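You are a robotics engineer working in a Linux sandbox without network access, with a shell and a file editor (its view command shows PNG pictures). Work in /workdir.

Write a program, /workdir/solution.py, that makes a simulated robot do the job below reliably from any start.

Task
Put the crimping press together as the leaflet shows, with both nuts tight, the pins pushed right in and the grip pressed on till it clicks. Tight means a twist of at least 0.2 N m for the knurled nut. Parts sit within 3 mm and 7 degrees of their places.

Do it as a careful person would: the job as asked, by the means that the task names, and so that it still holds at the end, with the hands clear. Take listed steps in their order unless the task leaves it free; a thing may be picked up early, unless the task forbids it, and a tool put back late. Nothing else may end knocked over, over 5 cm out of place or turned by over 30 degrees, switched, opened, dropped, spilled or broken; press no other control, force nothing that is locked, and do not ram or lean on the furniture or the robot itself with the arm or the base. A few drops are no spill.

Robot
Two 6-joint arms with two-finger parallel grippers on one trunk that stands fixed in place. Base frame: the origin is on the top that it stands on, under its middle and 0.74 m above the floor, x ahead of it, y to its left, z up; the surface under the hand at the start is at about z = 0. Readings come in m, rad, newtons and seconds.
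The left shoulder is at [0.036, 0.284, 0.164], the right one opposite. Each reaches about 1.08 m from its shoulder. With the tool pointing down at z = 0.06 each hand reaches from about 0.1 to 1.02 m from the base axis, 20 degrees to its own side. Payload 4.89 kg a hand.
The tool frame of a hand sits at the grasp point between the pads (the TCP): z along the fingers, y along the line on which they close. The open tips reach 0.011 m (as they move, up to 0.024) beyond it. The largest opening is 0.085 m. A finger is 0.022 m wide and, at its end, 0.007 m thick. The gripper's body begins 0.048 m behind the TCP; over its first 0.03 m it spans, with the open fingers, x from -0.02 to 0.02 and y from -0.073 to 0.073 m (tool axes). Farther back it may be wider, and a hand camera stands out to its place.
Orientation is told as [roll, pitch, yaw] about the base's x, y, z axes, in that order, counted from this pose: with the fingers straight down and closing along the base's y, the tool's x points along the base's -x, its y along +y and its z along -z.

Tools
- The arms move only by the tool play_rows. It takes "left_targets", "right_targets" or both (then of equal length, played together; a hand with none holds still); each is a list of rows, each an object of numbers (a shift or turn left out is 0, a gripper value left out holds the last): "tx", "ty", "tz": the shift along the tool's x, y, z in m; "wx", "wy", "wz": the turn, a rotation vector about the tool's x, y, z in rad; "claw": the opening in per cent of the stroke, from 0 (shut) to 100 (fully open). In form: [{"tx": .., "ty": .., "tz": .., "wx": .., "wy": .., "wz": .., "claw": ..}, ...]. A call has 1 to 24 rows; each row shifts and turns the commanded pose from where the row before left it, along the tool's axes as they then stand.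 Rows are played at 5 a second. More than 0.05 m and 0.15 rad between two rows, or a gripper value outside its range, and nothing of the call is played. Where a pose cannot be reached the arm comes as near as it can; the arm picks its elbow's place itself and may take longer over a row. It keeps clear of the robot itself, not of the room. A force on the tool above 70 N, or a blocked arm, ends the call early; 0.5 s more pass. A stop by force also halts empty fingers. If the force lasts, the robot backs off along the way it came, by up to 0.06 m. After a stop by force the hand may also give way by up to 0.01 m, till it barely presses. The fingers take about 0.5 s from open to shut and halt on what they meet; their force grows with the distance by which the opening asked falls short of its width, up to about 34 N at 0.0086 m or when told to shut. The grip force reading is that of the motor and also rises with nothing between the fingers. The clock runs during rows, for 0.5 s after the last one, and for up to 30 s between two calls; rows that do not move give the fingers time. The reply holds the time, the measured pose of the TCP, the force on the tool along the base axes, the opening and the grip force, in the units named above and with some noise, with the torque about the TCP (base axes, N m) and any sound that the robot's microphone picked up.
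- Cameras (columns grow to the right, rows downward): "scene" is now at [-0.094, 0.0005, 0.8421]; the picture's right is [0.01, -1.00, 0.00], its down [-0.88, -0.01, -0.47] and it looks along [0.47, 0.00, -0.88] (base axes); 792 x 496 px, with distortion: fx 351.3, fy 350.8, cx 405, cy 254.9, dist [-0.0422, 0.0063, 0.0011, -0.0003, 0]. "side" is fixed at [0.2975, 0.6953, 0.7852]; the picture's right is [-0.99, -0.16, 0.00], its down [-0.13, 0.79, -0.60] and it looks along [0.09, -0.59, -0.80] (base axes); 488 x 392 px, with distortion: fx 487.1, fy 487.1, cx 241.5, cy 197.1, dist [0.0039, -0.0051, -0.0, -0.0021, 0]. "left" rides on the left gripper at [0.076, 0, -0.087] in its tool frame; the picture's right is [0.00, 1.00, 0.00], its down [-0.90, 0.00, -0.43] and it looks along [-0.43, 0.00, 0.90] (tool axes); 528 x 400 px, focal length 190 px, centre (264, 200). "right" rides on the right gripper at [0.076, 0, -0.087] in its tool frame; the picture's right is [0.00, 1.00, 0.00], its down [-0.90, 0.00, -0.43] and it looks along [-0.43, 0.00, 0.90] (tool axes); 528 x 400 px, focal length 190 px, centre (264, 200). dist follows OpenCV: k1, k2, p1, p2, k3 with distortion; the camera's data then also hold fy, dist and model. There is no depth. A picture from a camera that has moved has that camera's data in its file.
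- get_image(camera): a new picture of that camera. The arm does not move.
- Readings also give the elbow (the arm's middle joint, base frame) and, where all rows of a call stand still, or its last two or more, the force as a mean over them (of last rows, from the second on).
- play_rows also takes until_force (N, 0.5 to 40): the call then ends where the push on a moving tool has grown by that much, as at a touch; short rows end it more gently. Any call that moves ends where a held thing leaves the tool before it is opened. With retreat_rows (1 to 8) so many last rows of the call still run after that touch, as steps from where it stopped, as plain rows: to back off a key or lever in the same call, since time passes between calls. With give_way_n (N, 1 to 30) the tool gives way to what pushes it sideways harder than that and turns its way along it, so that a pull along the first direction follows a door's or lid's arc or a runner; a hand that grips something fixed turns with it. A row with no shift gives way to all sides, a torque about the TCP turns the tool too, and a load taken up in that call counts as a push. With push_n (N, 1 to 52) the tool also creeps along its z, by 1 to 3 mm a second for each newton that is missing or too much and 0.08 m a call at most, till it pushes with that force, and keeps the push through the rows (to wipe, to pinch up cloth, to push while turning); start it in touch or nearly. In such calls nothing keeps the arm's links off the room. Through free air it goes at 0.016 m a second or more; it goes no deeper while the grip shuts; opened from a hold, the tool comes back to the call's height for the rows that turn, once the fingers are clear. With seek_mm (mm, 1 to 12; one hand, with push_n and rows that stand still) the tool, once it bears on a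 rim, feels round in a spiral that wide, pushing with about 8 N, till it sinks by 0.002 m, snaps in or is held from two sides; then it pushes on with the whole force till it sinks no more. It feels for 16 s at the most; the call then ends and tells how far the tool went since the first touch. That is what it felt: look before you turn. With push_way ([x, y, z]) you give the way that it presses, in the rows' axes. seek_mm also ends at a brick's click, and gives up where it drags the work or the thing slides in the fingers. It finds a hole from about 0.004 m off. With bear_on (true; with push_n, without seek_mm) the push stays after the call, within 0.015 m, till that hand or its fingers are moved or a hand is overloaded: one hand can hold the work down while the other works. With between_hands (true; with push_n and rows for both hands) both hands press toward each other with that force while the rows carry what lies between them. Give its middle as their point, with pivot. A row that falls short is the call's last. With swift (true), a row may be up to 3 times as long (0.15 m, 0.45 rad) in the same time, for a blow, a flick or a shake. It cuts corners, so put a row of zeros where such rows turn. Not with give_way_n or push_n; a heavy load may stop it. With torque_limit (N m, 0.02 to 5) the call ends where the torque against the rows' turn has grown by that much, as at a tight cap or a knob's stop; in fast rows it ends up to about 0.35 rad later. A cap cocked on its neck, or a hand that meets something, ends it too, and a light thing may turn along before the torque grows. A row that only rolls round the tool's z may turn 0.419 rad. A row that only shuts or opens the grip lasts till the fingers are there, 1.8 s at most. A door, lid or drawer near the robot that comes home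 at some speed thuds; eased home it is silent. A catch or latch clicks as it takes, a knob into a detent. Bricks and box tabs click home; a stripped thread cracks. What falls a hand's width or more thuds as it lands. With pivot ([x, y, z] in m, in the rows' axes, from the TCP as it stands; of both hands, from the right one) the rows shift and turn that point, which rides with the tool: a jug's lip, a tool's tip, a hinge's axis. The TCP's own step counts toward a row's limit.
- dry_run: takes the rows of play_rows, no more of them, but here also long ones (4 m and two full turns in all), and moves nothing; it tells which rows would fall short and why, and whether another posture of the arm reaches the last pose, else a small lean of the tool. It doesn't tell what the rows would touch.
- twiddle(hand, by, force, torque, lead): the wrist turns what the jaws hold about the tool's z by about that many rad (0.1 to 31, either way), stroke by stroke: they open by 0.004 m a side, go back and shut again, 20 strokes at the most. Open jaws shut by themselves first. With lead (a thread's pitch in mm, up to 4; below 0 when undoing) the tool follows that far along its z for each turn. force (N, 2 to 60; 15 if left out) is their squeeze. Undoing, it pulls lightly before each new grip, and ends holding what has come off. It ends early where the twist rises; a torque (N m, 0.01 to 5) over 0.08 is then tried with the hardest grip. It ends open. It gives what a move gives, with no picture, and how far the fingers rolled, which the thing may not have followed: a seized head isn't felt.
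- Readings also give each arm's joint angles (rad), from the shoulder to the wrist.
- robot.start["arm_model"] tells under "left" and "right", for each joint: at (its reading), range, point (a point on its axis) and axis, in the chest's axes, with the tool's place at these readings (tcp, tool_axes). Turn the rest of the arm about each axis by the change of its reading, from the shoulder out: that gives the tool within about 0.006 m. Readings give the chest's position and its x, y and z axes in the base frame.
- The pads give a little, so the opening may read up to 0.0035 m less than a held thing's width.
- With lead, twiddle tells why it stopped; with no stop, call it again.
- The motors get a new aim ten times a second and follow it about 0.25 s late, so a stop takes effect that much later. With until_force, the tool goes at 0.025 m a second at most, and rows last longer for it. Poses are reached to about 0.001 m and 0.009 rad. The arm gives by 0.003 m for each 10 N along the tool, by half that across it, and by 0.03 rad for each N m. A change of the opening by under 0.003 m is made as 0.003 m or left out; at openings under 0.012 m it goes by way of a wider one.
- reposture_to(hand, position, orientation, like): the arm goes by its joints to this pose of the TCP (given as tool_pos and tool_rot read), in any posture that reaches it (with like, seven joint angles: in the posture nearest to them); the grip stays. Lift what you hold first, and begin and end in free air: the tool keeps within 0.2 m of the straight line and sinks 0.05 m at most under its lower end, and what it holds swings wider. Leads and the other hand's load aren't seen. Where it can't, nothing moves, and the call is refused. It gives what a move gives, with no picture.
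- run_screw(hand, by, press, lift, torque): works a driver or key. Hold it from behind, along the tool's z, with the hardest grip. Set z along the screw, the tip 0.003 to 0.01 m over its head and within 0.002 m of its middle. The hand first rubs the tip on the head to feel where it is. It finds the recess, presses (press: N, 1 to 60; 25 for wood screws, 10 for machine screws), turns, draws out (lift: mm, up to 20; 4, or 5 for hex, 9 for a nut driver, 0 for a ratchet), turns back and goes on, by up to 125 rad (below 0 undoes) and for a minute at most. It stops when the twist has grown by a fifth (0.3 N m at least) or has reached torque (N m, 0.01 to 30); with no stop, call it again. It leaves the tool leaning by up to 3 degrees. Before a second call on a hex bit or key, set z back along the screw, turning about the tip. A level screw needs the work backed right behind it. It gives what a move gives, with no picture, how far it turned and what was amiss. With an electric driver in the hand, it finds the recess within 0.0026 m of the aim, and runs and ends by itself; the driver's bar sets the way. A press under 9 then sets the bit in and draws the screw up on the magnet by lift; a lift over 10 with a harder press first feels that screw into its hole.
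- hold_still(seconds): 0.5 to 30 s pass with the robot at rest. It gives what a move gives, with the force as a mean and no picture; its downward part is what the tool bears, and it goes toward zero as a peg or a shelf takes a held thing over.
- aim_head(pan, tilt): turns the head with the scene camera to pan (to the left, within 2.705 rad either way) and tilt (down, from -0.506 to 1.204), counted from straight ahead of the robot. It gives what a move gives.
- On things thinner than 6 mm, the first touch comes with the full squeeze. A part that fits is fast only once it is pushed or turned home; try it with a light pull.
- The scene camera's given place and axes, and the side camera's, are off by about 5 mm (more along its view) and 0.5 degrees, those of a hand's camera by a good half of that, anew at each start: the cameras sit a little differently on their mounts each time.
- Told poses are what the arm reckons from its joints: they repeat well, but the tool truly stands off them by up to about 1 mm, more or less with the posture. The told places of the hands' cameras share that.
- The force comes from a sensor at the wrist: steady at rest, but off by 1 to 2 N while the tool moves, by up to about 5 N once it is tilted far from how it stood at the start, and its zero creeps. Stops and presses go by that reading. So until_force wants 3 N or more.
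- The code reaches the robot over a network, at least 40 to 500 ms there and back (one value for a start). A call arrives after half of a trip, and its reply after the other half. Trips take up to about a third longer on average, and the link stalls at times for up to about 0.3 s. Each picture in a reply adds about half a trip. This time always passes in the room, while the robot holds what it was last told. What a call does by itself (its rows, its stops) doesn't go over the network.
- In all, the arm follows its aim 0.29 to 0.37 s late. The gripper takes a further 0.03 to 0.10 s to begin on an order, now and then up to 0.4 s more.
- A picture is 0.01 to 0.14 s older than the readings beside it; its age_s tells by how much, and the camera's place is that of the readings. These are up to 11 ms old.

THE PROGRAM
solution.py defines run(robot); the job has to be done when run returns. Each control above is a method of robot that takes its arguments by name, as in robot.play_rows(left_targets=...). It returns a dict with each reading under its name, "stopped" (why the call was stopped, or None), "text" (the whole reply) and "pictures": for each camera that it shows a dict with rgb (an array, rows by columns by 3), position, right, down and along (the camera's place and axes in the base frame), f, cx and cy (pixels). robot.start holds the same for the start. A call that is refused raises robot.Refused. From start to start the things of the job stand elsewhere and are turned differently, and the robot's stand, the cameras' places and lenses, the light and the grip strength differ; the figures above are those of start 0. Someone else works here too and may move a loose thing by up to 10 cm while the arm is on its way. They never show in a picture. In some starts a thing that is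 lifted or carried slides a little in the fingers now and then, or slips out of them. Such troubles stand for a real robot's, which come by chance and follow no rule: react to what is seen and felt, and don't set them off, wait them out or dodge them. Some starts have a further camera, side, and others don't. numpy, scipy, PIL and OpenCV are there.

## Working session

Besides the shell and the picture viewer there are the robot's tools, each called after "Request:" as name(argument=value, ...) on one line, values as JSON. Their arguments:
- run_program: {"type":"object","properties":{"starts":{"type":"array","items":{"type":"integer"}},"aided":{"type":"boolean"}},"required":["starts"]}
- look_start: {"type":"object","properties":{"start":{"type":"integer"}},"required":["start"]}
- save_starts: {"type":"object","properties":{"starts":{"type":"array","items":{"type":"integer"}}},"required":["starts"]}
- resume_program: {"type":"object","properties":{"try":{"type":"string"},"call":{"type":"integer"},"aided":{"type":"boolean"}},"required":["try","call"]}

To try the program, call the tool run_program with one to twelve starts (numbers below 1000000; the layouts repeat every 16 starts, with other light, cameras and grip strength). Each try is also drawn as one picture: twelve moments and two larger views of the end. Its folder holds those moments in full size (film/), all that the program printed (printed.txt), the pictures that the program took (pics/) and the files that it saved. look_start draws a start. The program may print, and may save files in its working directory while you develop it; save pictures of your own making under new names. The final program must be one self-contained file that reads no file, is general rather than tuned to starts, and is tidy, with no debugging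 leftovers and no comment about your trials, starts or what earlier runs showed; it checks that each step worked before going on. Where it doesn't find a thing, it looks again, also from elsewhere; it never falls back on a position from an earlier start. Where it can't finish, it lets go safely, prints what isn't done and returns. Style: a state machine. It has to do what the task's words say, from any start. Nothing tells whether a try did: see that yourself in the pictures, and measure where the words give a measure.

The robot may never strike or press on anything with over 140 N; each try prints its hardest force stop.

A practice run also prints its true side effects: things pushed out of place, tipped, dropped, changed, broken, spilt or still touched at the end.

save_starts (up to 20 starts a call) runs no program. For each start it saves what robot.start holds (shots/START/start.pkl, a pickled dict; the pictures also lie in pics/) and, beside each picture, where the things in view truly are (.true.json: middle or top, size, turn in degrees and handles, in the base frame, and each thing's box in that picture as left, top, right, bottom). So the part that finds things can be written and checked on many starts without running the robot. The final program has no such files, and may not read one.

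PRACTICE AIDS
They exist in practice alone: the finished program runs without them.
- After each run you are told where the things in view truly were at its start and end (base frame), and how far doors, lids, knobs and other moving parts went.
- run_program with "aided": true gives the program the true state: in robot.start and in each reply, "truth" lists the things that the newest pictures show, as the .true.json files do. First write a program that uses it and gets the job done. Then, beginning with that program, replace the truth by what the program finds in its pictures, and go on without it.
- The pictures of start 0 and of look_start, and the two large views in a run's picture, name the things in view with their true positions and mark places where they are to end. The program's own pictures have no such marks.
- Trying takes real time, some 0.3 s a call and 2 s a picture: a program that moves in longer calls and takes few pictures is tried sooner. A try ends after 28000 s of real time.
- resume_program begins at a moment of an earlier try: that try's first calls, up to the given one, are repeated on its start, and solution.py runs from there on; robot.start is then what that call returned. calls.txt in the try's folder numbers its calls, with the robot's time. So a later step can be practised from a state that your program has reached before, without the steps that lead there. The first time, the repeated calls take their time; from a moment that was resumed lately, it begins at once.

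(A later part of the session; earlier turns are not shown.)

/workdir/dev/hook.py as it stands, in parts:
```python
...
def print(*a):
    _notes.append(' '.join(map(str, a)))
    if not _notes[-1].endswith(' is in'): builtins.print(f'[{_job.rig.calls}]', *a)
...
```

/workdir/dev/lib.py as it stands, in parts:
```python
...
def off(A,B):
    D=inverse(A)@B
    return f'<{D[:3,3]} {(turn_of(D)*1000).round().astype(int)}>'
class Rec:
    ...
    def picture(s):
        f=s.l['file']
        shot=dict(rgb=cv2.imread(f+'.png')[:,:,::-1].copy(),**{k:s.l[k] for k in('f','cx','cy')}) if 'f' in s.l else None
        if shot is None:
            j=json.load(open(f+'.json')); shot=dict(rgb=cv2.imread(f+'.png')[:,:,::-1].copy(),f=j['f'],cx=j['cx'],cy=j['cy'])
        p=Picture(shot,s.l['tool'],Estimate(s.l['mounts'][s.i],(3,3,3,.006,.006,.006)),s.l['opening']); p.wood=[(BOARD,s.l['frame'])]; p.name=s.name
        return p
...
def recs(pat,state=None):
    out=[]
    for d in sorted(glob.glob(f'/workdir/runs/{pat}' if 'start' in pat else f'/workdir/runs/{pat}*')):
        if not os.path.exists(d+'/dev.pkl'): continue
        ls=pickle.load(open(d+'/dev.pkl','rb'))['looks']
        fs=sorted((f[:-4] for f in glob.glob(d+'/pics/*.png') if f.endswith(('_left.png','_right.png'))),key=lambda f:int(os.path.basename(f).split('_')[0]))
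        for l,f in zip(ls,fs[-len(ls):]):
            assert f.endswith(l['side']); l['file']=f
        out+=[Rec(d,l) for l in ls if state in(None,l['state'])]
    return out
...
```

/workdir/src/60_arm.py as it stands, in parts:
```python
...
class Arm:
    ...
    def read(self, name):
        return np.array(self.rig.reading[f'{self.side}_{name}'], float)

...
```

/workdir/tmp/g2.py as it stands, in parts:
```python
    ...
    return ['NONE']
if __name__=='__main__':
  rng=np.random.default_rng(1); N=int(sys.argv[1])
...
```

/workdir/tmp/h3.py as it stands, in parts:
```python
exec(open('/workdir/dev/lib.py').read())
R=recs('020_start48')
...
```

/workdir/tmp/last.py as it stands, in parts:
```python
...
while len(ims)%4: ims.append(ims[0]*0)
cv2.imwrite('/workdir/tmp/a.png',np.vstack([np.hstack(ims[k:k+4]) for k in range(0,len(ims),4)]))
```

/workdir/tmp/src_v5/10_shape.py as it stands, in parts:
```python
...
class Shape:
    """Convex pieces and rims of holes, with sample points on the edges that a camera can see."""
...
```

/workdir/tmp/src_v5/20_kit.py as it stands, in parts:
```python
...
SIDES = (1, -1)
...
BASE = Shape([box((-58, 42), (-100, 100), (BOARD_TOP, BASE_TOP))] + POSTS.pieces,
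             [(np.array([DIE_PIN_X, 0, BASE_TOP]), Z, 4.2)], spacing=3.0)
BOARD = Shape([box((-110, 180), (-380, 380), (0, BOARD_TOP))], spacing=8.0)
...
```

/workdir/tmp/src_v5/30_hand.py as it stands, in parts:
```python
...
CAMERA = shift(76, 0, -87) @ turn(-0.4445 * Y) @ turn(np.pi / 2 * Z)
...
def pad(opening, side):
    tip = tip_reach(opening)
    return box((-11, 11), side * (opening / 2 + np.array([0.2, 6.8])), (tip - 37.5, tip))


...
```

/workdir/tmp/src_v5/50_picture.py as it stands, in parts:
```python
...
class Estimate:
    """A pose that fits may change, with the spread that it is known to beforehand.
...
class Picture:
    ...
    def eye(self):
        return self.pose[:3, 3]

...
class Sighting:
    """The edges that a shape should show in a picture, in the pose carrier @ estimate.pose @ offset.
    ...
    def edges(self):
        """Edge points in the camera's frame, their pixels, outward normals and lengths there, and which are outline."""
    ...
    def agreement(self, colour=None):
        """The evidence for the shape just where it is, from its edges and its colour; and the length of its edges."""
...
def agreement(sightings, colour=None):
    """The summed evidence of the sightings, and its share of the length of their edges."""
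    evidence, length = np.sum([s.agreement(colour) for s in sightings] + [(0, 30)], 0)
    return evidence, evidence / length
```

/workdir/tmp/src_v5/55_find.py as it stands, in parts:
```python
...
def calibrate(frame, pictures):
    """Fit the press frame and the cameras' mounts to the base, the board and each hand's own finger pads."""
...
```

```bash
cd /workdir && cat > tmp/n.py <<'EOF'
import sys,re,glob
d=glob.glob(f'/workdir/runs/{sys.argv[1]}')[0]; a,b=int(sys.argv[2]),int(sys.argv[3]); c=0
for l in open(d+'/notes.txt'):
    m=re.match(r'\s*\[(\d+) ',l)
    if m: c=int(m[1])
    if a<=c<=b: print(l.rstrip()[:230])
EOF
python3 tmp/n.py 022_start107 325 365; echo; python3 tmp/n.py 022_start111 240 285; echo;  python3 tmp/n.py 022_start125 0 150
```

```text
  [328 730s] turn 5.8 0.15000000000000002 5.8 [ 2.3 -4.1 -0.3] [0.06 0.15 0.04] 21.8 False
  [331 740s] turn 5.8 0.15000000000000002 5.79 [ 1.9 -4.   0. ] [-0.01  0.19  0.04] 21.6 False
  [334 750s] turn 5.8 0.15000000000000002 5.8 [ 1.9 -5.1  2.7] [0.07 0.14 0.04] 21.7 False
  [337 761s] turn 5.8 0.15000000000000002 5.8 [ 2.  -5.2  2.9] [0.11 0.2  0.03] 21.7 False
  [340 771s] turn 5.8 0.15000000000000002 5.79 [ 1.9 -0.9 -0.4] [0.01 0.07 0.04] 21.5 False
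  [343 781s] turn 5.8 0.15000000000000002 5.8 [ 2.1 -0.6  0.2] [-0.02  0.14  0.02] 22.3 False
  [346 790s] turn 5.8 0.15000000000000002 3.39 [ 0.2 -2.1  0.1] [ 0.16  0.28 -0.01] 21.7 True
SECURE: play_rows was refused: the rows must be a list of 1 to 24 entries
  [353 801s] frame 0.43 [-0.2   1.2   0.02] [0.6  0.07 1.22]
  [353 801s] check [103.04   0.63  -0.66] [104.31   0.64  -1.48]
  [357 810s] frame 0.43 [-0.2   1.2   0.02] [0.6  0.07 1.22]
  [357 810s] frame 0.43 [-0.16  1.16  0.08] [-0.08 -0.03 -0.18]
  [357 810s] frame 0.39 [-0.2   0.23  0.09] [-0.23 -0.41  0.47]
  [357 810s] check [346.47   0.74   0.03] [346.47   0.74   0.03]
  [362 820s] turn 5.8 0.15000000000000002 0.5 [ 1.2 -0.6  0.6] [ 0.05  0.18 -0.26] 21.8 True
  [365 825s] turn 1.1 0.2 0.02 [ 1.2 -0.6  0.1] [ 0.08  0.15 -0.11] 22.1 True

  [242 452s] frame 0.46 [0.27 0.14 0.08] [ 0.01  0.16 -0.31]
  [242 452s] check [719.83   0.78   0.52] [721.23   0.79   0.61]
the press head is in
  [242 452s] == knurled nut  right cost 3.6 hold 0.6 lean 12->10 short 0.0 [ 198. -145.    9.]
  [246 461s] refit 2 192 0.54 [ 0.41 -0.06  0.18] 4.0 True
  [249 467s] grip 26.0 25.8 <[ 0.16  0.25 -0.38] [-3  2  1]> [0.4 0.6 0.3] 33.9
  [252 473s] frame 0.31 [ 0.06 -0.53  0.04] [ 0.34 -0.08 -0.67]
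  [252 473s] in hand 139 160 0.57 0.66 drift 0.6 <[ 0.6  -0.06 -2.37] [-2 53  1]>
  [254 483s] frame 0.25 [0.18 0.18 0.26] [-0.91  0.3   0.4 ]
  [254 483s] witness 172 193 0.51 0.56 <[ 0.2  -0.08 -1.39] [-4 44  2]>
ALIGN: no clear way for the left hand
  [256 487s] frame 0.32 [-0.15 -0.5  -0.06] [ 0.49 -0.06 -0.96]
  [256 487s] in hand 133 163 0.55 0.67 drift 0.7 <[ 0.61 -0.05 -2.45] [ 0 56  0]>
  [258 490s] frame 0.28 [0.04 0.09 0.1 ] [-0.21 -0.    0.1 ]
  [258 490s] witness 168 190 0.48 0.54 <[-0.17 -0.06 -1.05] [-2 65  0]>
ALIGN: no clear way for the left hand
  [260 494s] frame 0.33 [-0.11 -0.38 -0.09] [ 0.69  0.08 -1.36]
  [260 494s] in hand 132 153 0.54 0.63 drift 0.7 <[ 0.33  0.07 -1.99] [ 5 56  0]>
  [262 496s] frame 0.27 [-0.03  0.25 -0.09] [-0.12  0.    0.06]
  [262 496s] witness 162 179 0.47 0.53 <[ 0.22  0.11 -1.68] [ 8 54  1]>
ALIGN: no clear way for the left hand
  [265 506s] advance -25 left 0.57 <[ 0.75 -0.11  0.13] [-2  2  0]> [0.  0.6 0.3] [-0.09  0.04  0.  ]
  [275 530s] search [330.14 224.82   8.81] lacks []
  [275 530s] == knurled nut  left cost 1.7 hold 0.0 lean 0->0 short 0.0 [329. 225.  16.]
  [280 543s] refit 2 265 0.77 [0.25 0.23 0.13] 0.0 True
  [283 548s] grip 25.2 25.8 <[0.24 0.02 0.34] [-7 -2 -3]> [-0.3 -0.1  0.8] 33.0

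  [30 48s] survey [320.1  -64.9    0.31] lacks []
  [30 48s] == anvil die REST right cost 14.5 hold 2.0 lean 19->55 short 0 [ -30. -562.   15.]
APPROACH: no clear way for the right hand
  [33 121s] search [ -29.86 -562.13   14.98] lacks []
  [33 121s] == anvil die REST right cost 14.5 hold 2.0 lean 19->55 short 0 [ -30. -562.   15.]
APPROACH: no clear way for the right hand
  [43 166s] gone anvil die [ -29.86 -562.13   14.98] -0.32 [ -19.66 -553.78   14.15]
  [43 166s] search [ -29.86 -562.13   14.98] lacks ['anvil die']
SURVEY: no clear way for the right hand
  [50 199s] search [ -29.86 -562.13   14.98] lacks ['anvil die']
  [82 254s] gone crimping punch [300.39 148.34  34.46] 0.14 [302.04 149.8   39.3 ]
  [82 254s] survey [320.1  -64.9    0.31] lacks ['crimping punch']
  [82 254s] == anvil die  left cost 2.4 hold 0.0 lean 0->0 short 0.0 [219.  25.  20.]
  [88 278s] refit 2 313 0.42 [-0.53 -0.36  0.16] 0.0 True
  [91 283s] grip 23.9 24 <[ 0.39  0.27 -0.71] [1 0 0]> [-0.8  0.9  1.2] 34.3
  [94 289s] frame -0.0 [-0.46  1.95 -0.24] [ 2.28  0.14 -3.12]
  [94 289s] in hand 106 127 0.3 0.38 drift 1.6 <[ 2.87 -0.23 -2.33] [ -1 -97 -19]>
  [98 295s] level <[-0.29  0.34 -0.11] [-2  6 -5]> [ 0.4 -0.1  0.8]
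  [99 296s] advance 35 left 34.71 <[ 0.   -0.25 -0.05] [-2 -1  4]> [-0.9  0.   0.7] [ 0.04  0.03 -0.01]
  [100 299s] advance 4.0 left 4.21 <[ 0.   -1.19  0.03] [-1 -1  2]> [-2.  -2.9  0.6] [-0.01  0.04  0.05]
  [101 301s] advance -5.8 left -1.09 <[ 0.   -1.18 -0.05] [1 2 0]> [-1.8 -0.6  0. ] [0.04 0.13 0.03]
  [104 304s] frame 0.08 [-0.22  0.34 -0.1 ] [-1.43 -0.04  2.75]
  [104 304s] check [147.95   0.52   0.93] [148.63   0.52   1.21]
the anvil die is in
  [104 304s] == die pin  left cost 4.2 hold 1.4 lean 0->0 short 0.0 [463. 116.  59.]
  [106 309s] refit 1 46 0.44 [-0.58 -0.85 -0.57] 0.0 True
  [109 314s] grip 13.6 14 <[-0.29 -0.14  0.7 ] [-6 -2  0]> [ 0.  -0.1  0.7] 34.9
  [112 320s] frame 0.05 [1.1  1.22 0.9 ] [ 0.69  0.04 -0.9 ]
  [112 320s] in hand 19 58 0.13 0.45 drift 3.1 <[ 4.64 -1.86 -8.89] [-34  -2 -34]>
  [114 327s] frame 0.32 [ 0.08 -0.05 -0.13] [ 0.21 -0.07  0.16]
  [114 327s] witness 31 55 0.17 0.33 <[ 0.69 -1.3  -3.12] [-35 -35 -13]>
ALIGN: no clear way for the left hand
  [117 334s] frame 0.03 [0.   1.11 0.09] [ 6.29  0.76 -9.24]
  [117 334s] in hand 43 65 0.31 0.51 drift 1.3 <[ 4.13 -0.54 -7.3 ] [-11  43 -24]>
  [119 340s] frame 0.33 [ 0.41  0.16 -0.3 ] [-0.42  0.35 -0.39]
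  [119 340s] witness 51 69 0.29 0.41 <[ 0.93 -0.86 -1.32] [-12   6 -25]>
  [122 348s] advance 17 left 16.84 <[0.07 0.15 0.01] [ 3 -3 -2]> [-0.2 -0.6 -0.3] [ 0.11 -0.02  0.03]
  [123 350s] advance 10 left 11.94 <[-0.01 -0.19 -0.01] [ 1  3 -1]> [ 0.  -0.2  1.1] [ 0.01 -0.01  0.02]
  [124 351s] advance 10 left 11.94 <[ 0.  -0.1 -0. ] [ 1  0 -2]> [-0.8  0.4  5.5] [0.12 0.   0.02]
  [125 357s] seek stopped in row 2 (left hand): it sank and bears again, or is held from two sides; the commanded pose is now the measured one left -1.95 <[-0.3  -2.12 -0.11] [20 -7  8]>
  [126 359s] advance -12.946073541591229 left -2.04 <[-0.28 -0.51 -0.03] [ 1  0 -2]> [0.5 0.3 1.4] [0.01 0.04 0.02]
  [129 363s] frame 0.08 [0.23 1.06 0.22] [ 3.97  0.77 -7.88]
  [129 363s] check [59.89  0.55 -0.43] [47.6   0.54 -2.85]
the die pin is in
  [129 363s] == spring seat  left cost 5.5 hold 0.6 lean 7->30 short 4.0 [205. 129.  14.]
  [133 377s] refit 2 108 0.34 [-0.19  3.6   0.27] 6.9 True
  [137 386s] grip 23.7 24 <[ 0.53 -0.73  0.13] [-1 -1 -5]> [-0.1 -0.3  1.1] 34.7
  [140 392s] frame 0.34 [ 1.79 -0.37  0.2 ] [ 0.91  0.27 -7.58]
  [140 392s] in hand 20 76 0.1 0.41 drift 4.0 <[ 3.17 -0.38 10.8 ] [  23 -300   -8]>
  [142 398s] frame 0.34 [0.22 0.01 0.31] [ 0.07 -0.02 -0.03]
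  [142 398s] witness 56 157 0.16 0.47 <[ 2.93 -1.01 -0.02] [ 22 123 -39]>
the spring seat has slid in the fingers
  [145 408s] advance 126.0 left 126.22 <[ 0.01 -0.57 -0.01] [0 2 4]> [-0.2  0.   0.9] [-0.02 -0.05  0.01]
  [146 409s] advance 119.0 left 118.21 <[-0.11  0.61 -0.03] [ 3  3 -4]> [-0.8  0.   1. ] [-0.02 -0.18  0.03]
  [147 411s] advance 95.0 left 94.41 <[0.22 0.34 0.1 ] [ 3  3 -4]> [-0.6  0.1  1. ] [-0.03 -0.11  0.01]
  [148 412s] advance 88.0 left 93.21 <[-0.42  0.47 -0.17] [ 3  3 -4]> [-0.4  0.1  1.1] [-0.04 -0.11  0.02]
  [149 414s] advance 88.0 left 92.81 <[-0.08  0.5  -0.02] [ 3  3 -4]> [-0.3  0.1  1.4] [-0.02 -0.08  0.  ]
  [150 417s] seek stopped in row 2 (left hand): it sank and bears again, or is held from two sides; the commanded pose is now the measured one left 84.52 <[ 0.83 -0.66  0.33] [  5  18 -13]>
```

```bash
cd /workdir && export OMP_NUM_THREADS=1 && cat src/50_picture.py && cat > tmp/i1.py <<'EOF'
exec(open('/workdir/dev/lib.py').read())
R=recs(sys.argv[1]); 
last=R[-1]
for i,m in enumerate(last.l['mounts']): print(i,off(CAMERA,m))
ims=[]
for r in [r for r in R if r.state=='survey'][:14]:
    p=r.picture; p.mount.pose=last.l['mounts'][r.i]
    im=np.ascontiguousarray(p.rgb[:,:,::-1]).copy()
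    for sh,T in [(BASE,last.l['frame']),(BOARD,last.l['frame']),(Shape([pad(p.opening,s) for s in SIDES]),p.tool)]:
        for a in Sighting(p,sh,Estimate(T),None).edges()[1]:
            if abs(a).max()<3000: cv2.circle(im,tuple(np.round(a*4).astype(int)),2,(255,0,255),-1,cv2.LINE_AA,2)
    cv2.putText(im,r.name+r.side,(3,14),0,0.5,(0,0,255),1); ims.append(im)
    print(r.call,r.side,agreement([Sighting(p,BASE,Estimate(last.l['frame']))]),agreement([Sighting(p,Shape([pad(p.opening,s) for s in SIDES]),Estimate(np.eye(4)),None,p.tool)]))
cv2.imwrite('/workdir/tmp/a.png',np.vstack([np.hstack(ims[k:k+3]) for k in (0,3,7)]))
EOF
python3 tmp/i1.py 022_start125
```

```text
# ---------------------------------------------------------------- pictures

def ramp(value, low, high):
    return np.clip((value - low) / (high - low), 0, 1)


def sample(image, pixels):
    """The image's values at an array of pixels."""
    flat = np.float32(pixels).reshape(-1, pixels.shape[-2], 2)
    return cv2.remap(image, flat, None, cv2.INTER_LINEAR).reshape(pixels.shape[:-1] + image.shape[2:])


def colour_cues(rgb):
    """For each colour of the kit, a map from 0 to 1 of where the picture has it."""
    r, g, b = cv2.split(np.log(cv2.GaussianBlur(np.float32(rgb), (0, 0), 0.7) + 6))
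    light = (r + 2 * g + b) / 4
    around = cv2.morphologyEx(cv2.resize(light, None, fx=0.25, fy=0.25, interpolation=cv2.INTER_AREA),
                              cv2.MORPH_CLOSE, np.ones((15, 15), np.uint8))
    shade = cv2.resize(around, light.shape[::-1]) - light
    red = ramp(r - g - 0.25 * np.maximum(g - b - 0.4, 0), 0.28, 0.42)
    green = ramp(g - r, 0.22, 0.4) * ramp(g - b, 0, 0.08)
    brass = ramp(g - b, 0.56, 0.76) * (1 - red)
    plain = (1 - red) * (1 - green) * (1 - brass)
    return {'red': red, 'green': green, 'brass': brass, 'dark': plain * ramp(shade, 0.4, 0.85),
            'grey': plain * ramp(r - b, 0.36, 0.2)}


def in_sight(points, eye, bodies):
    """Which points lie behind none of the bodies."""
    ranges = np.linalg.norm(points - eye, axis=1)
    rays, shown = (points - eye) / ranges[:, None], np.ones(len(points), bool)
    for shape, T in bodies:
        local_eye, local_rays = (eye - T[:3, 3]) @ T[:3, :3], rays @ T[:3, :3]
        offset = shape.middle - local_eye
        toward = local_rays @ offset
        along = np.clip(toward, 0, ranges)
        near = shown & (offset @ offset - 2 * along * toward + along ** 2 < (shape.radius + 1) ** 2)
        if near.any():
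            shown[near] = ~shape.hides(local_eye + (ranges[near, None] - 2.5) * local_rays[near], local_eye, 0.5)
    return shown


class Estimate:
    """A pose that fits may change, with the spread that it is known to beforehand.

    Changes are counted as shift and turn along the axes, and about the origin, of the frame `about`.
    """

    def __init__(self, T, spread=None, about=None):
        self.pose, self.spread = T, spread
        self.about = T if about is None else about
        self.moved = np.zeros(6)

    def change(self, step):
        new = self.about @ pose(step[:3]) @ turn(step[3:])
        self.pose, self.about = new @ inverse(self.about) @ self.pose, pose(new[:3, 3], self.about[:3, :3])
        self.moved += step


class Picture:
    """A picture from a hand's camera, with the hand as it stood."""

    def __init__(self, shot, tool, mount, opening):
        self.rgb, self.tool, self.mount, self.opening = shot['rgb'], tool, mount, opening
        self.f, self.middle = shot['f'], np.array([shot['cx'], shot['cy']]) - 0.5
        self.size = np.array(self.rgb.shape[1::-1])
        self.bodies = [(hand_shape(round(opening)), tool)]
        smooth = cv2.GaussianBlur(np.sqrt(self.rgb / np.float32(255)), (0, 0), 0.7)
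        self.slopes = [cv2.Sobel(smooth, -1, *order) / 8 for order in ((1, 0), (0, 1))]

    @property
    def pose(self):
        return self.tool @ self.mount.pose

    @property
    def eye(self):
        return self.pose[:3, 3]

    def cues(self):
        cues = colour_cues(self.rgb)
        grey = cues.pop('grey') * cv2.erode(self.cover(self.wood), np.ones((5, 5), np.uint8))
        edges = np.tanh(np.sqrt(sum(slope ** 2 for slope in self.slopes).sum(2)) / 0.05)
        return {**cues, 'dark': np.maximum(cues['dark'], 0.7 * grey), 'steel': np.maximum(grey, edges)}

    def past_hand(self):
        return 1 - self.cover(self.bodies)

    def project(self, local):
        """Pixels of points given in the camera's frame."""
        return self.middle + self.f * local[..., :2] / np.maximum(local[..., 2:], 1)

    def pixels(self, points):
        return self.project(apply(inverse(self.pose), points))

    def cover(self, bodies):
        """A mask of the pixels that the bodies cover."""
        mask = np.zeros(self.size[::-1], np.uint8)
        for shape, T in bodies:
            for corners in shape.pieces:
                local = apply(inverse(self.pose) @ T, corners)
                front, back = local[local[:, 2] > 10], local[local[:, 2] <= 10, None]
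                if len(front):
                    cuts = front + (back - front) * (front[:, 2:] - 10) / (front[:, 2:] - back[..., 2:])
                    outline = self.project(np.vstack([front, cuts.reshape(-1, 3)]))
                    cv2.fillConvexPoly(mask, cv2.convexHull(np.int32(8 * outline)), 1, shift=3)
        return mask

    def shows(self, points, bodies):
        """Which points lie in the picture and behind neither the hand nor the bodies."""
        inside = (abs(self.pixels(points) - self.size / 2) < self.size / 2 - 3).all(1)
        return inside & in_sight(points, self.pose[:3, 3], self.bodies + list(bodies))

    def steepness(self, pixels, normals):
        """How strongly the picture changes across the normals."""
        across = sum(sample(slope, pixels) * np.float32(normals[..., k, None]) for k, slope in enumerate(self.slopes))
        return np.sqrt(np.einsum('...k,...k', across, across))


class Sighting:
    """The edges that a shape should show in a picture, in the pose carrier @ estimate.pose @ offset.

    The bodies may hide it; with None, not even the hand does.
    """

    def __init__(self, picture, shape, estimate, bodies=(), carrier=np.eye(4), offset=np.eye(4), weight=1.0):
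        self.picture, self.shape, self.estimate = picture, shape, estimate
        self.bodies, self.carrier, self.offset, self.weight = bodies, carrier, offset, weight

    @property
    def pose(self):
        return self.carrier @ self.estimate.pose @ self.offset

    def edges(self):
        """Edge points in the camera's frame, their pixels, outward normals and lengths there, and which are outline."""
        picture, T = self.picture, self.pose
        seen = inverse(picture.pose) @ T
        points, tangents, lengths, outline = self.shape.contour(inverse(seen)[:3, 3])
        if self.bodies is not None and len(points):
            shown = picture.shows(apply(T, points), self.bodies)
            points, tangents, lengths, outline = (values[shown] for values in (points, tangents, lengths, outline))
        local = apply(seen, points)
        pixels = picture.project(local)
        along = picture.project(apply(seen, points + 0.01 * tangents)) - pixels
        stretch = np.linalg.norm(along, axis=1) + 1e-9
        normals = along[:, ::-1] * (-1, 1) / stretch[:, None]
        return local, pixels, normals, np.minimum(lengths * stretch / 0.01, 4), outline

    def support(self, shifts, colour=None, every=1):
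        """For each shift of the shape, rough evidence for it in the picture."""
        local, _, normals, lengths, outline = (values[::every] for values in self.edges())
        if len(local) < 3:
            return np.zeros(len(shifts))
        picture = self.picture
        pixels = picture.project(local + (shifts @ (inverse(picture.pose) @ self.carrier)[:3, :3].T)[:, None])
        steep, aside = picture.steepness(pixels, normals), picture.steepness(pixels, normals[:, ::-1] * (-1, 1))
        evidence = np.tanh((steep - 0.8 * aside) / (0.025 if colour == 'steel' else 0.04)) - 0.35
        if colour not in (None, 'steel'):
            inside, outside = (sample(picture.cues[colour], pixels + side * normals) for side in (-1.6, 1.6))
            evidence += 0.4 * outline * (inside - outside) + 0.2 * (inside - 0.7)
        return evidence @ lengths

    def nearest_edges(self, pixels, normals, reach):
        """Offsets along the normals to the picture's nearest edges, and how clear these are, from 0 to 1."""
        steps = np.linspace(-reach, reach, 13 if reach < 4 else 25)
        steep = self.picture.steepness(pixels[:, None] + steps[:, None] * normals[:, None], normals[:, None])
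        before, here, after = steep[:, :-2], steep[:, 1:-1], steep[:, 2:]
        merit = np.where((here >= before) & (here > after), np.sqrt(here) * np.exp(-(steps[1:-1] / reach) ** 2), 0)
        peak = steps[1:-1][merit.argmax(1)]
        around = pixels + (peak + np.c_[[-0.7, 0, 0.7]])[..., None] * normals
        low, top, high = self.picture.steepness(around, normals)
        top_aside = self.picture.steepness(around[1], normals[:, ::-1] * (-1, 1))
        offsets = peak + 0.7 * np.clip(0.5 * (low - high) / np.minimum(low - 2 * top + high, -1e-9), -0.7, 0.7)
        return offsets, (merit.max(1) > 0) * np.tanh(np.maximum(top - 0.7 * top_aside - 0.002, 0) / 0.018)

    def agreement(self, colour=None):
        """The evidence for the shape just where it is, from its edges and its colour; and the length of its edges."""
        _, pixels, normals, lengths, outline = self.edges()
        if len(pixels) < 3:
            return 0.0, 0.0
        offsets, clear = self.nearest_edges(pixels, normals, 2.5)
        evidence = (clear * np.exp(-(offsets / 1.1) ** 2) - np.where(outline, 0.35, 0.3)) @ lengths
        if colour not in (None, 'steel'):
            covered = self.picture.cover([(self.shape, self.pose)])
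            x, y, w, h = cv2.boundingRect(covered)
            area = np.s_[y:y + h, x:x + w]
            filled = ((self.picture.cues[colour][area] - 0.35) * covered[area] * self.picture.past_hand[area]).sum()
            evidence += filled * distance(self.picture.pose, self.pose) / 1500
        return evidence, lengths.sum()

    def matches(self, reach):
        """Offsets to the picture's nearest edges, their weights, and how they answer to the estimate and the mount."""
        local, pixels, normals, lengths, _ = self.edges()
        if len(local) < 3:
            return None
        picture = self.picture
        offsets, clear = self.nearest_edges(pixels, normals, reach)
        pull = np.c_[normals, -(normals * local[:, :2]).sum(1) / local[:, 2]] * (picture.f / local[:, 2:])
        answers = []
        for frame in (inverse(picture.pose) @ self.carrier @ self.estimate.about,
                      inverse(picture.mount.pose) @ picture.mount.about):
            answers.append(np.c_[pull @ frame[:3, :3], cross(local - frame[:3, 3], pull) @ frame[:3, :3]])
        return offsets, self.weight * lengths * clear ** 2 / 4, answers[0], -answers[1]


def adjust(sightings, estimates, reaches=(4, 3, 2, 2)):
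    """Change the estimates so that the edges of the sightings meet those in the pictures."""
    stiffness = np.concatenate([np.array(e.spread, float) ** -2 for e in estimates])
    for reach in reaches:
        rows = [np.zeros((0, 2 + len(stiffness)))]
        for sighting in sightings:
            found = sighting.matches(reach)
            if found:
                offsets, weights, by_pose, by_mount = found
                rows.append(np.column_stack([offsets, weights] + [
                    by_pose * (e is sighting.estimate) + by_mount * (e is sighting.picture.mount) for e in estimates]))
        offsets, weights, J = np.split(np.vstack(rows), (1, 2), axis=1)
        moved, step = np.concatenate([e.moved for e in estimates]), np.zeros(len(stiffness))
        for tolerance in np.array([1, 0.6, 0.4, 0.3, 0.25]) * reach:
            w = weights / (1 + ((offsets - J @ step[:, None]) / tolerance) ** 2) / 0.5 ** 2
            step = np.linalg.solve(J.T @ (J * w) + np.diag(stiffness), (J * w).T @ offsets[:, 0] - stiffness * moved)
        for estimate, part in zip(estimates, step.reshape(-1, 6)):
            estimate.change(part)


def lattice(step, *spans):
    """Shifts along x, y and z, each up to its span either way."""
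    return np.stack(np.meshgrid(*[step * np.arange(-(s // step), s // step + 1) for s in spans]), -1).reshape(-1, 3)


def agreement(sightings, colour=None):
    """The summed evidence of the sightings, and its share of the length of their edges."""
    evidence, length = np.sum([s.agreement(colour) for s in sightings] + [(0, 30)], 0)
    return evidence, evidence / length
0 <[-5.14 -3.55 -3.33] [-12  17   0]>
1 <[1.05 0.27 5.33] [-3  3 -3]>
3 left (np.float64(0.0), np.float64(0.0)) (np.float64(67.0308330367822), np.float64(0.10800357139105439))
5 left (np.float64(139.68116033298028), np.float64(0.17044521899528373)) (np.float64(74.63357335048475), np.float64(0.12025350278884325))
7 left (np.float64(137.94328928255513), np.float64(0.1316783002259815)) (np.float64(65.71957526864622), np.float64(0.10589080454097026))
9 left (np.float64(358.89742282431905), np.float64(0.29527056563751036)) (np.float64(79.61954056903048), np.float64(0.12828715300690088))
11 left (np.float64(308.5187991252038), np.float64(0.3198640149483858)) (np.float64(79.54131351136705), np.float64(0.12816110949491735))
13 left (np.float64(348.2498148061447), np.float64(0.2917833828572778)) (np.float64(87.17262145537502), np.float64(0.14045707054741258))
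15 left (np.float64(226.74908069802427), np.float64(0.12181544893818841)) (np.float64(56.37569824395337), np.float64(0.09083546293792565))
18 right (np.float64(0.0), np.float64(0.0)) (np.float64(260.25122330942884), np.float64(0.38547988642134373))
20 right (np.float64(199.24780911095718), np.float64(0.3485411500756018)) (np.float64(281.38333322983743), np.float64(0.41678042452598796))
22 right (np.float64(246.0208447775152), np.float64(0.24575017304538777)) (np.float64(234.8231102640209), np.float64(0.347816178239683))
24 right (np.float64(533.2276122547119), np.float64(0.4119234903600259)) (np.float64(267.1755917276643), np.float64(0.3957361484955898))
26 right (np.float64(289.67843533784134), np.float64(0.30948942008603697)) (np.float64(255.63072478133788), np.float64(0.37863607902185437))
28 right (np.float64(511.6344937781229), np.float64(0.411062545882463)) (np.float64(281.11296143905304), np.float64(0.41637995421932084))
30 right (np.float64(633.5766928863076), np.float64(0.35997688744575757)) (np.float64(249.94596002758135), np.float64(0.3702158977687246))
```

View /workdir/tmp/a.png

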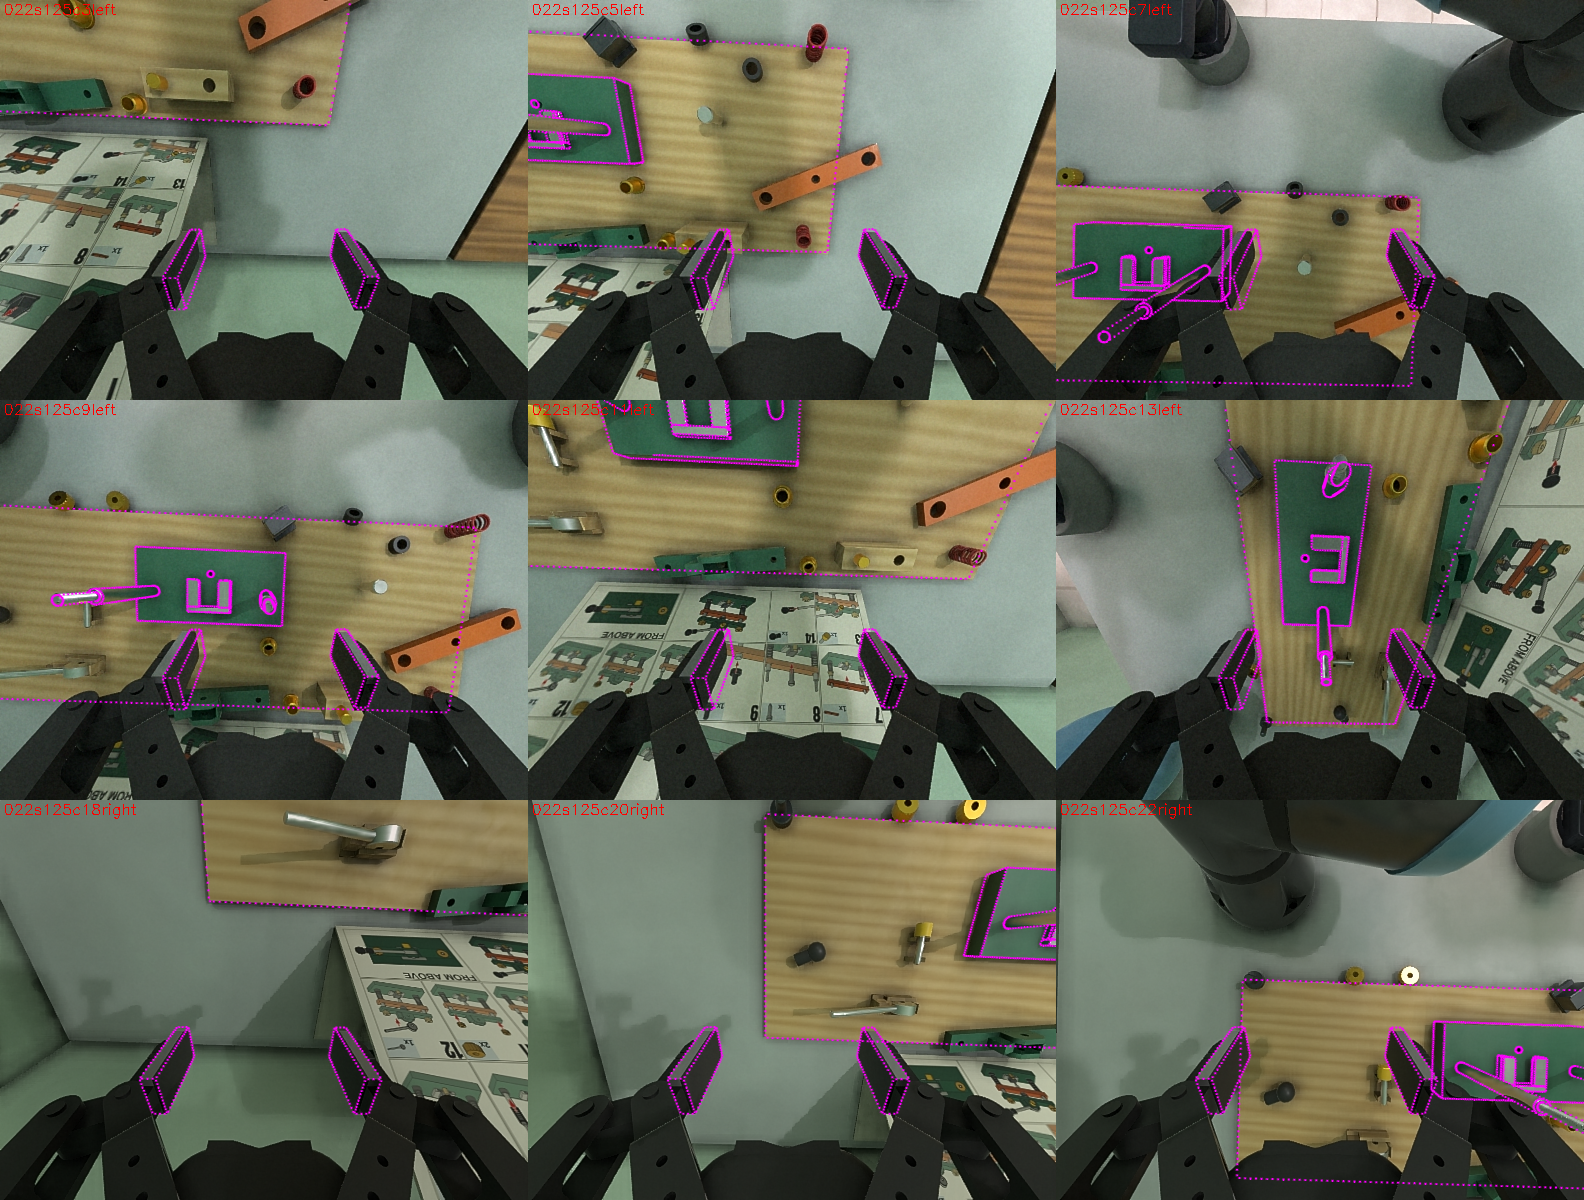

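```bash
cd /workdir && export OMP_NUM_THREADS=1 && ls -d runs/*/dev.pkl | wc -l; du -sh runs; df -h /workdir | tail -1; cat > tmp/i2.py <<'EOF'
exec(open('/workdir/dev/lib.py').read())
def load(d):
    R=recs(os.path.basename(d)); S=[r for r in R if r.state=='survey' and r.l['rounds']==1]
    if len(S)<10: return None
    m=[Estimate(CAMERA,(3,3,3,.006,.006,.006)) for _ in range(2)]
    for r in S: r.picture.mount=m[r.i]
    return S,m,S[0].l['frame'],R[-1].l
def report(S,m,F):
    out=''
    for i in range(2):
        P=[r.picture for r in S if r.i==i]; f=Shape([pad(P[0].opening,s) for s in SIDES])
        out+=f" | {off(CAMERA,m[i].pose):40s} base {agreement([Sighting(p,BASE,Estimate(F)) for p in P])[1]:.2f} pads {agreement([Sighting(p,f,Estimate(np.eye(4)),None,p.tool) for p in P])[1]:.2f}"
    return out
if __name__=='__main__':
  for d in sorted(glob.glob('/workdir/runs/0[12]*_start*')):
    if not os.path.exists(d+'/dev.pkl'): continue
    try: x=load(d)
    except Exception as e: print(d,e); continue
    if not x: continue
    S,m,F,l=x; t=time.time(); G=calibrate(F,[r.picture for r in S]); t=time.time()-t
    print(os.path.basename(d).ljust(13),G[:3,3].round(1),report(S,m,G),round(t,1),flush=True)
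EOF
python3 tmp/i2.py > tmp/cal_old.txt; cat tmp/cal_old.txt
```

```text
58
2.0G	runs
/dev/vda        252G  3.5G   78G   5% /
014_start10   [ 320.2 -115.    -0.3]  | <[-1.66 -1.58  0.49] [4 3 1]>            base 0.30 pads 0.27 | <[ 0.24 -1.57 -3.94] [-4  5  2]>         base 0.32 pads 0.26 2.5
014_start2    [319.9 -65.    0.3]  | <[-1.59 -0.13  2.57] [ 0 -1  0]>         base 0.33 pads 0.34 | <[ 0.66  0.93 -5.78] [-4  2 -3]>         base 0.34 pads 0.28 2.4
014_start3    [320.4 -64.9  -0.2]  | <[ 1.01 -0.31  2.83] [-1 -1  3]>         base 0.21 pads 0.21 | <[-1.17 -0.57  1.71] [ 0 -2  0]>         base 0.36 pads 0.34 2.4
014_start6    [320.3 -65.3  -0. ]  | <[ 0.26 -2.58 -0.53] [ 1 -2 -1]>         base 0.29 pads 0.24 | <[ 0.26 -0.64  5.97] [ 0 -2  0]>         base 0.37 pads 0.39 2.4
014_start8    [320.2 -64.9   0. ]  | <[ 0.06 -2.17 -2.5 ] [-3  6  1]>         base 0.37 pads 0.35 | <[-0.34 -2.64 -0.2 ] [3 0 3]>            base 0.36 pads 0.29 2.3
014_start9    [320.1 -14.9  -0.4]  | <[ 0.62 -1.53 -3.86] [-1  1  0]>         base 0.27 pads 0.23 | <[ 0.83 -0.11 -1.54] [-2 -7 -3]>         base 0.34 pads 0.25 2.0
017_start0    [320.3  35.2  -0.4]  | <[0.43 1.45 0.5 ] [-5  2  3]>            base 0.28 pads 0.22 | <[-1.32  0.08  1.61] [ 2 -2 -3]>         base 0.31 pads 0.26 2.0
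017_start15   [320.1  35.   -0.1]  | <[ 1.29 -0.39 -3.11] [-7  2 -2]>         base 0.37 pads 0.32 | <[ 3.23  1.07 -7.21] [-3 -2  5]>         base 0.34 pads 0.25 2.2
017_start4    [270.1 -64.9  -0.7]  | <[-0.48 -3.68 -1.9 ] [-1  2  7]>         base 0.30 pads 0.23 | <[-2.63  1.16 -0.55] [-2 -1  3]>         base 0.34 pads 0.27 2.4
017_start6    [320.2 -65.2  -0.1]  | <[ 0.27 -2.44 -0.49] [ 1 -2  0]>         base 0.30 pads 0.23 | <[ 0.27 -0.65  6.02] [ 0 -2  1]>         base 0.37 pads 0.38 1.9
017_start7    [320.2 -65.   -0.5]  | <[ 3.06  0.34 -1.87] [0 2 6]>            base 0.34 pads 0.27 | <[-2.35  0.76  3.67] [ 1 -2 -1]>         base 0.33 pads 0.27 2.0
017_start8    [320.3 -64.9   0.1]  | <[ 0.11 -2.2  -2.45] [-3  6  2]>         base 0.35 pads 0.35 | <[-0.38 -2.67 -0.23] [3 1 3]>            base 0.35 pads 0.29 2.4
018_start0    [320.3  35.1  -0.3]  | <[0.3  1.47 0.46] [-5  3  3]>            base 0.29 pads 0.22 | <[-1.39  0.06  1.6 ] [ 2 -2 -3]>         base 0.34 pads 0.26 2.6
018_start1    [320.  -65.   -0.3]  | <[ 0.24 -1.27  3.37] [ 2 -1  0]>         base 0.38 pads 0.40 | <[ 0.8  -0.59 -1.7 ] [-3 -3  4]>         base 0.34 pads 0.27 2.0
018_start13   [319.6 -64.7  -0.1]  | <[ 0.41 -0.65  4.19] [-9  4 -1]>         base 0.34 pads 0.34 | <[ 0.22 -0.34 -0.7 ] [-1  2  4]>         base 0.37 pads 0.32 2.5
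018_start6    [320.3 -65.   -0.1]  | <[ 0.23 -2.55 -0.49] [ 1 -2  0]>         base 0.28 pads 0.24 | <[ 0.14 -0.75  6.05] [-1 -1  0]>         base 0.36 pads 0.38 2.5
018_start7    [320.  -65.   -0.3]  | <[ 3.    0.45 -1.91] [1 2 6]>            base 0.36 pads 0.27 | <[-2.38  0.77  3.64] [ 2 -2 -1]>         base 0.30 pads 0.27 2.5
018_start9    [320.2 -14.8  -0.4]  | <[ 0.53 -1.56 -3.87] [-1  2  0]>         base 0.29 pads 0.23 | <[ 0.85 -0.1  -1.56] [-2 -7 -3]>         base 0.33 pads 0.25 2.3
/workdir/runs/019_start0 
/workdir/runs/019_start13 
/workdir/runs/019_start21 
/workdir/runs/019_start28 
/workdir/runs/019_start6 
/workdir/runs/019_start7 
020_start34   [320.6 -64.8  -0.4]  | <[-2.66 -0.97  0.69] [-9 -1 -4]>         base 0.34 pads 0.27 | <[-0.17 -0.4  -4.87] [ 1 -2 -3]>         base 0.34 pads 0.25 2.5
020_start35   [320.2 -64.8  -0.2]  | <[2.91 0.94 1.44] [ 0 -2 -6]>            base 0.33 pads 0.29 | <[-2.07 -2.63  1.06] [-7  3 -1]>         base 0.36 pads 0.31 2.5
020_start36   [270.1 -65.3   0.1]  | <[ 2.19 -1.39  3.06] [ 6  1 -1]>         base 0.33 pads 0.33 | <[-2.16 -1.94 -1.67] [-5 -8 -1]>         base 0.35 pads 0.36 2.3
020_start37   [320.2  34.8  -0.4]  | <[-0.32 -1.53 -1.14] [-7 -3 -5]>         base 0.35 pads 0.27 | <[-2.53 -1.08  1.65] [ 0 -7  1]>         base 0.33 pads 0.27 2.5
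020_start40   [320.1 -64.8  -0.1]  | <[ 2.23 -0.42  6.09] [-3  1 -4]>         base 0.37 pads 0.35 | <[1.88 1.33 2.97] [0 0 0]>               base 0.38 pads 0.31 2.3
020_start42   [ 320.5 -114.6   -0.3]  | <[ 0.39  0.33 -5.21] [ 3 -2 -3]>         base 0.27 pads 0.22 | <[ 2.73 -2.74  0.7 ] [ 4  1 -2]>         base 0.32 pads 0.28 2.3
020_start43   [320.  -64.8  -0.1]  | <[-1.55 -0.95  1.74] [ 1 -2 -1]>         base 0.34 pads 0.27 | <[ 1.81  0.64 -1.91] [-8  1  1]>         base 0.38 pads 0.31 2.5
020_start44   [320.3 -64.9  -0. ]  | <[ 1.64 -0.72  7.23] [ 3 -3  0]>         base 0.35 pads 0.38 | <[-0.84  0.34  6.17] [ 0  0 -2]>         base 0.34 pads 0.33 2.5
020_start46   [320.5  34.5  -0.3]  | <[ 2.4  -1.35  2.63] [9 2 0]>            base 0.26 pads 0.23 | <[-2.78  0.05 -5.8 ] [ 2 -1  0]>         base 0.35 pads 0.33 2.1
020_start47   [320.1  35.   -0.1]  | <[ 0.3   2.16 -4.04] [-1 -4 -6]>         base 0.35 pads 0.26 | <[-0.86 -0.51  3.72] [-3 -5 -2]>         base 0.37 pads 0.36 2.1
020_start48   [319.9  34.8  -0.7]  | <[-0.76 -1.52  1.92] [-1 -3 -2]>         base 0.33 pads 0.28 | <[ 2.22 -0.22 -1.89] [-1 -2  0]>         base 0.36 pads 0.27 2.1
020_start57   [319.9 -15.    0.1]  | <[-3.14 -2.8  -0.93] [ 6  2 -1]>         base 0.32 pads 0.30 | <[-0.28 -0.34 -0.41] [3 3 1]>            base 0.36 pads 0.39 2.2
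022_start100  [270.3 -65.   -0.2]  | <[-1.73  1.91  2.04] [-2  4 -1]>         base 0.35 pads 0.27 | <[-0.6  -3.78 -2.48] [-1 -8 -1]>         base 0.33 pads 0.25 2.4
022_start107  [320.  -64.8   0.2]  | <[-3.09  0.26 -4.77] [3 6 3]>            base 0.35 pads 0.30 | <[ 0.23 -2.69 -0.41] [-3 -4  8]>         base 0.36 pads 0.36 2.5
022_start108  [320.2 -64.9  -0.2]  | <[-1.96  0.32 -1.48] [ 5 -1 -2]>         base 0.33 pads 0.26 | <[ 3.36  0.23 -1.34] [-6  1  0]>         base 0.37 pads 0.29 2.1
022_start110  [320.1  35.1  -0.4]  | <[ 0.18 -1.61 -1.15] [2 7 3]>            base 0.35 pads 0.30 | <[ 0.2   0.48 -8.06] [ 4  3 -1]>         base 0.36 pads 0.28 2.6
022_start111  [320.1  34.8  -0.3]  | <[-0.31  0.42 -1.34] [ 0 -1 -3]>         base 0.31 pads 0.25 | <[ 3.32 -2.87  4.91] [ 4 -1  2]>         base 0.33 pads 0.30 2.4
022_start112  [319.9  34.8  -0.1]  | <[-0.41 -2.43  6.37] [0 1 0]>            base 0.33 pads 0.33 | <[2.07 0.54 2.65] [-4 -2  8]>            base 0.37 pads 0.34 2.1
022_start114  [320.  -65.3  -0.4]  | <[ 0.24  0.92 -3.06] [ 0 -7  3]>         base 0.34 pads 0.26 | <[ 4.5   1.71 -1.03] [ 1  5 -1]>         base 0.38 pads 0.29 2.5
022_start115  [319.8 -64.9  -0.1]  | <[1.41 0.28 1.08] [-1 -2  5]>            base 0.36 pads 0.31 | <[-1.64  0.1  -5.17] [-6  0 -7]>         base 0.36 pads 0.27 2.5
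022_start121  [320.  -15.   -0.1]  | <[1.12 0.74 1.02] [-2 -2  8]>            base 0.35 pads 0.31 | <[-2.07 -0.21 -0.1 ] [ 1 -3  0]>         base 0.38 pads 0.34 2.4
022_start125  [320.1 -64.9   0.3]  | <[-5.14 -3.55 -3.33] [-12  17   0]>      base 0.22 pads 0.12 | <[1.05 0.27 5.33] [-3  3 -3]>            base 0.36 pads 0.40 2.6
022_start132  [269.9 -65.1  -0.4]  | <[0.08 1.97 4.93] [-2 -4 -2]>            base 0.29 pads 0.23 | <[ 1.53 -1.65 -3.47] [-1 -1  2]>         base 0.36 pads 0.28 2.2
022_start136  [320.4 -65.3  -0.4]  | <[ 3.82 -0.47 -0.63] [-3  2  2]>         base 0.26 pads 0.23 | <[ 0.62  1.24 -2.07] [ 0 -3  2]>         base 0.27 pads 0.23 2.4
```

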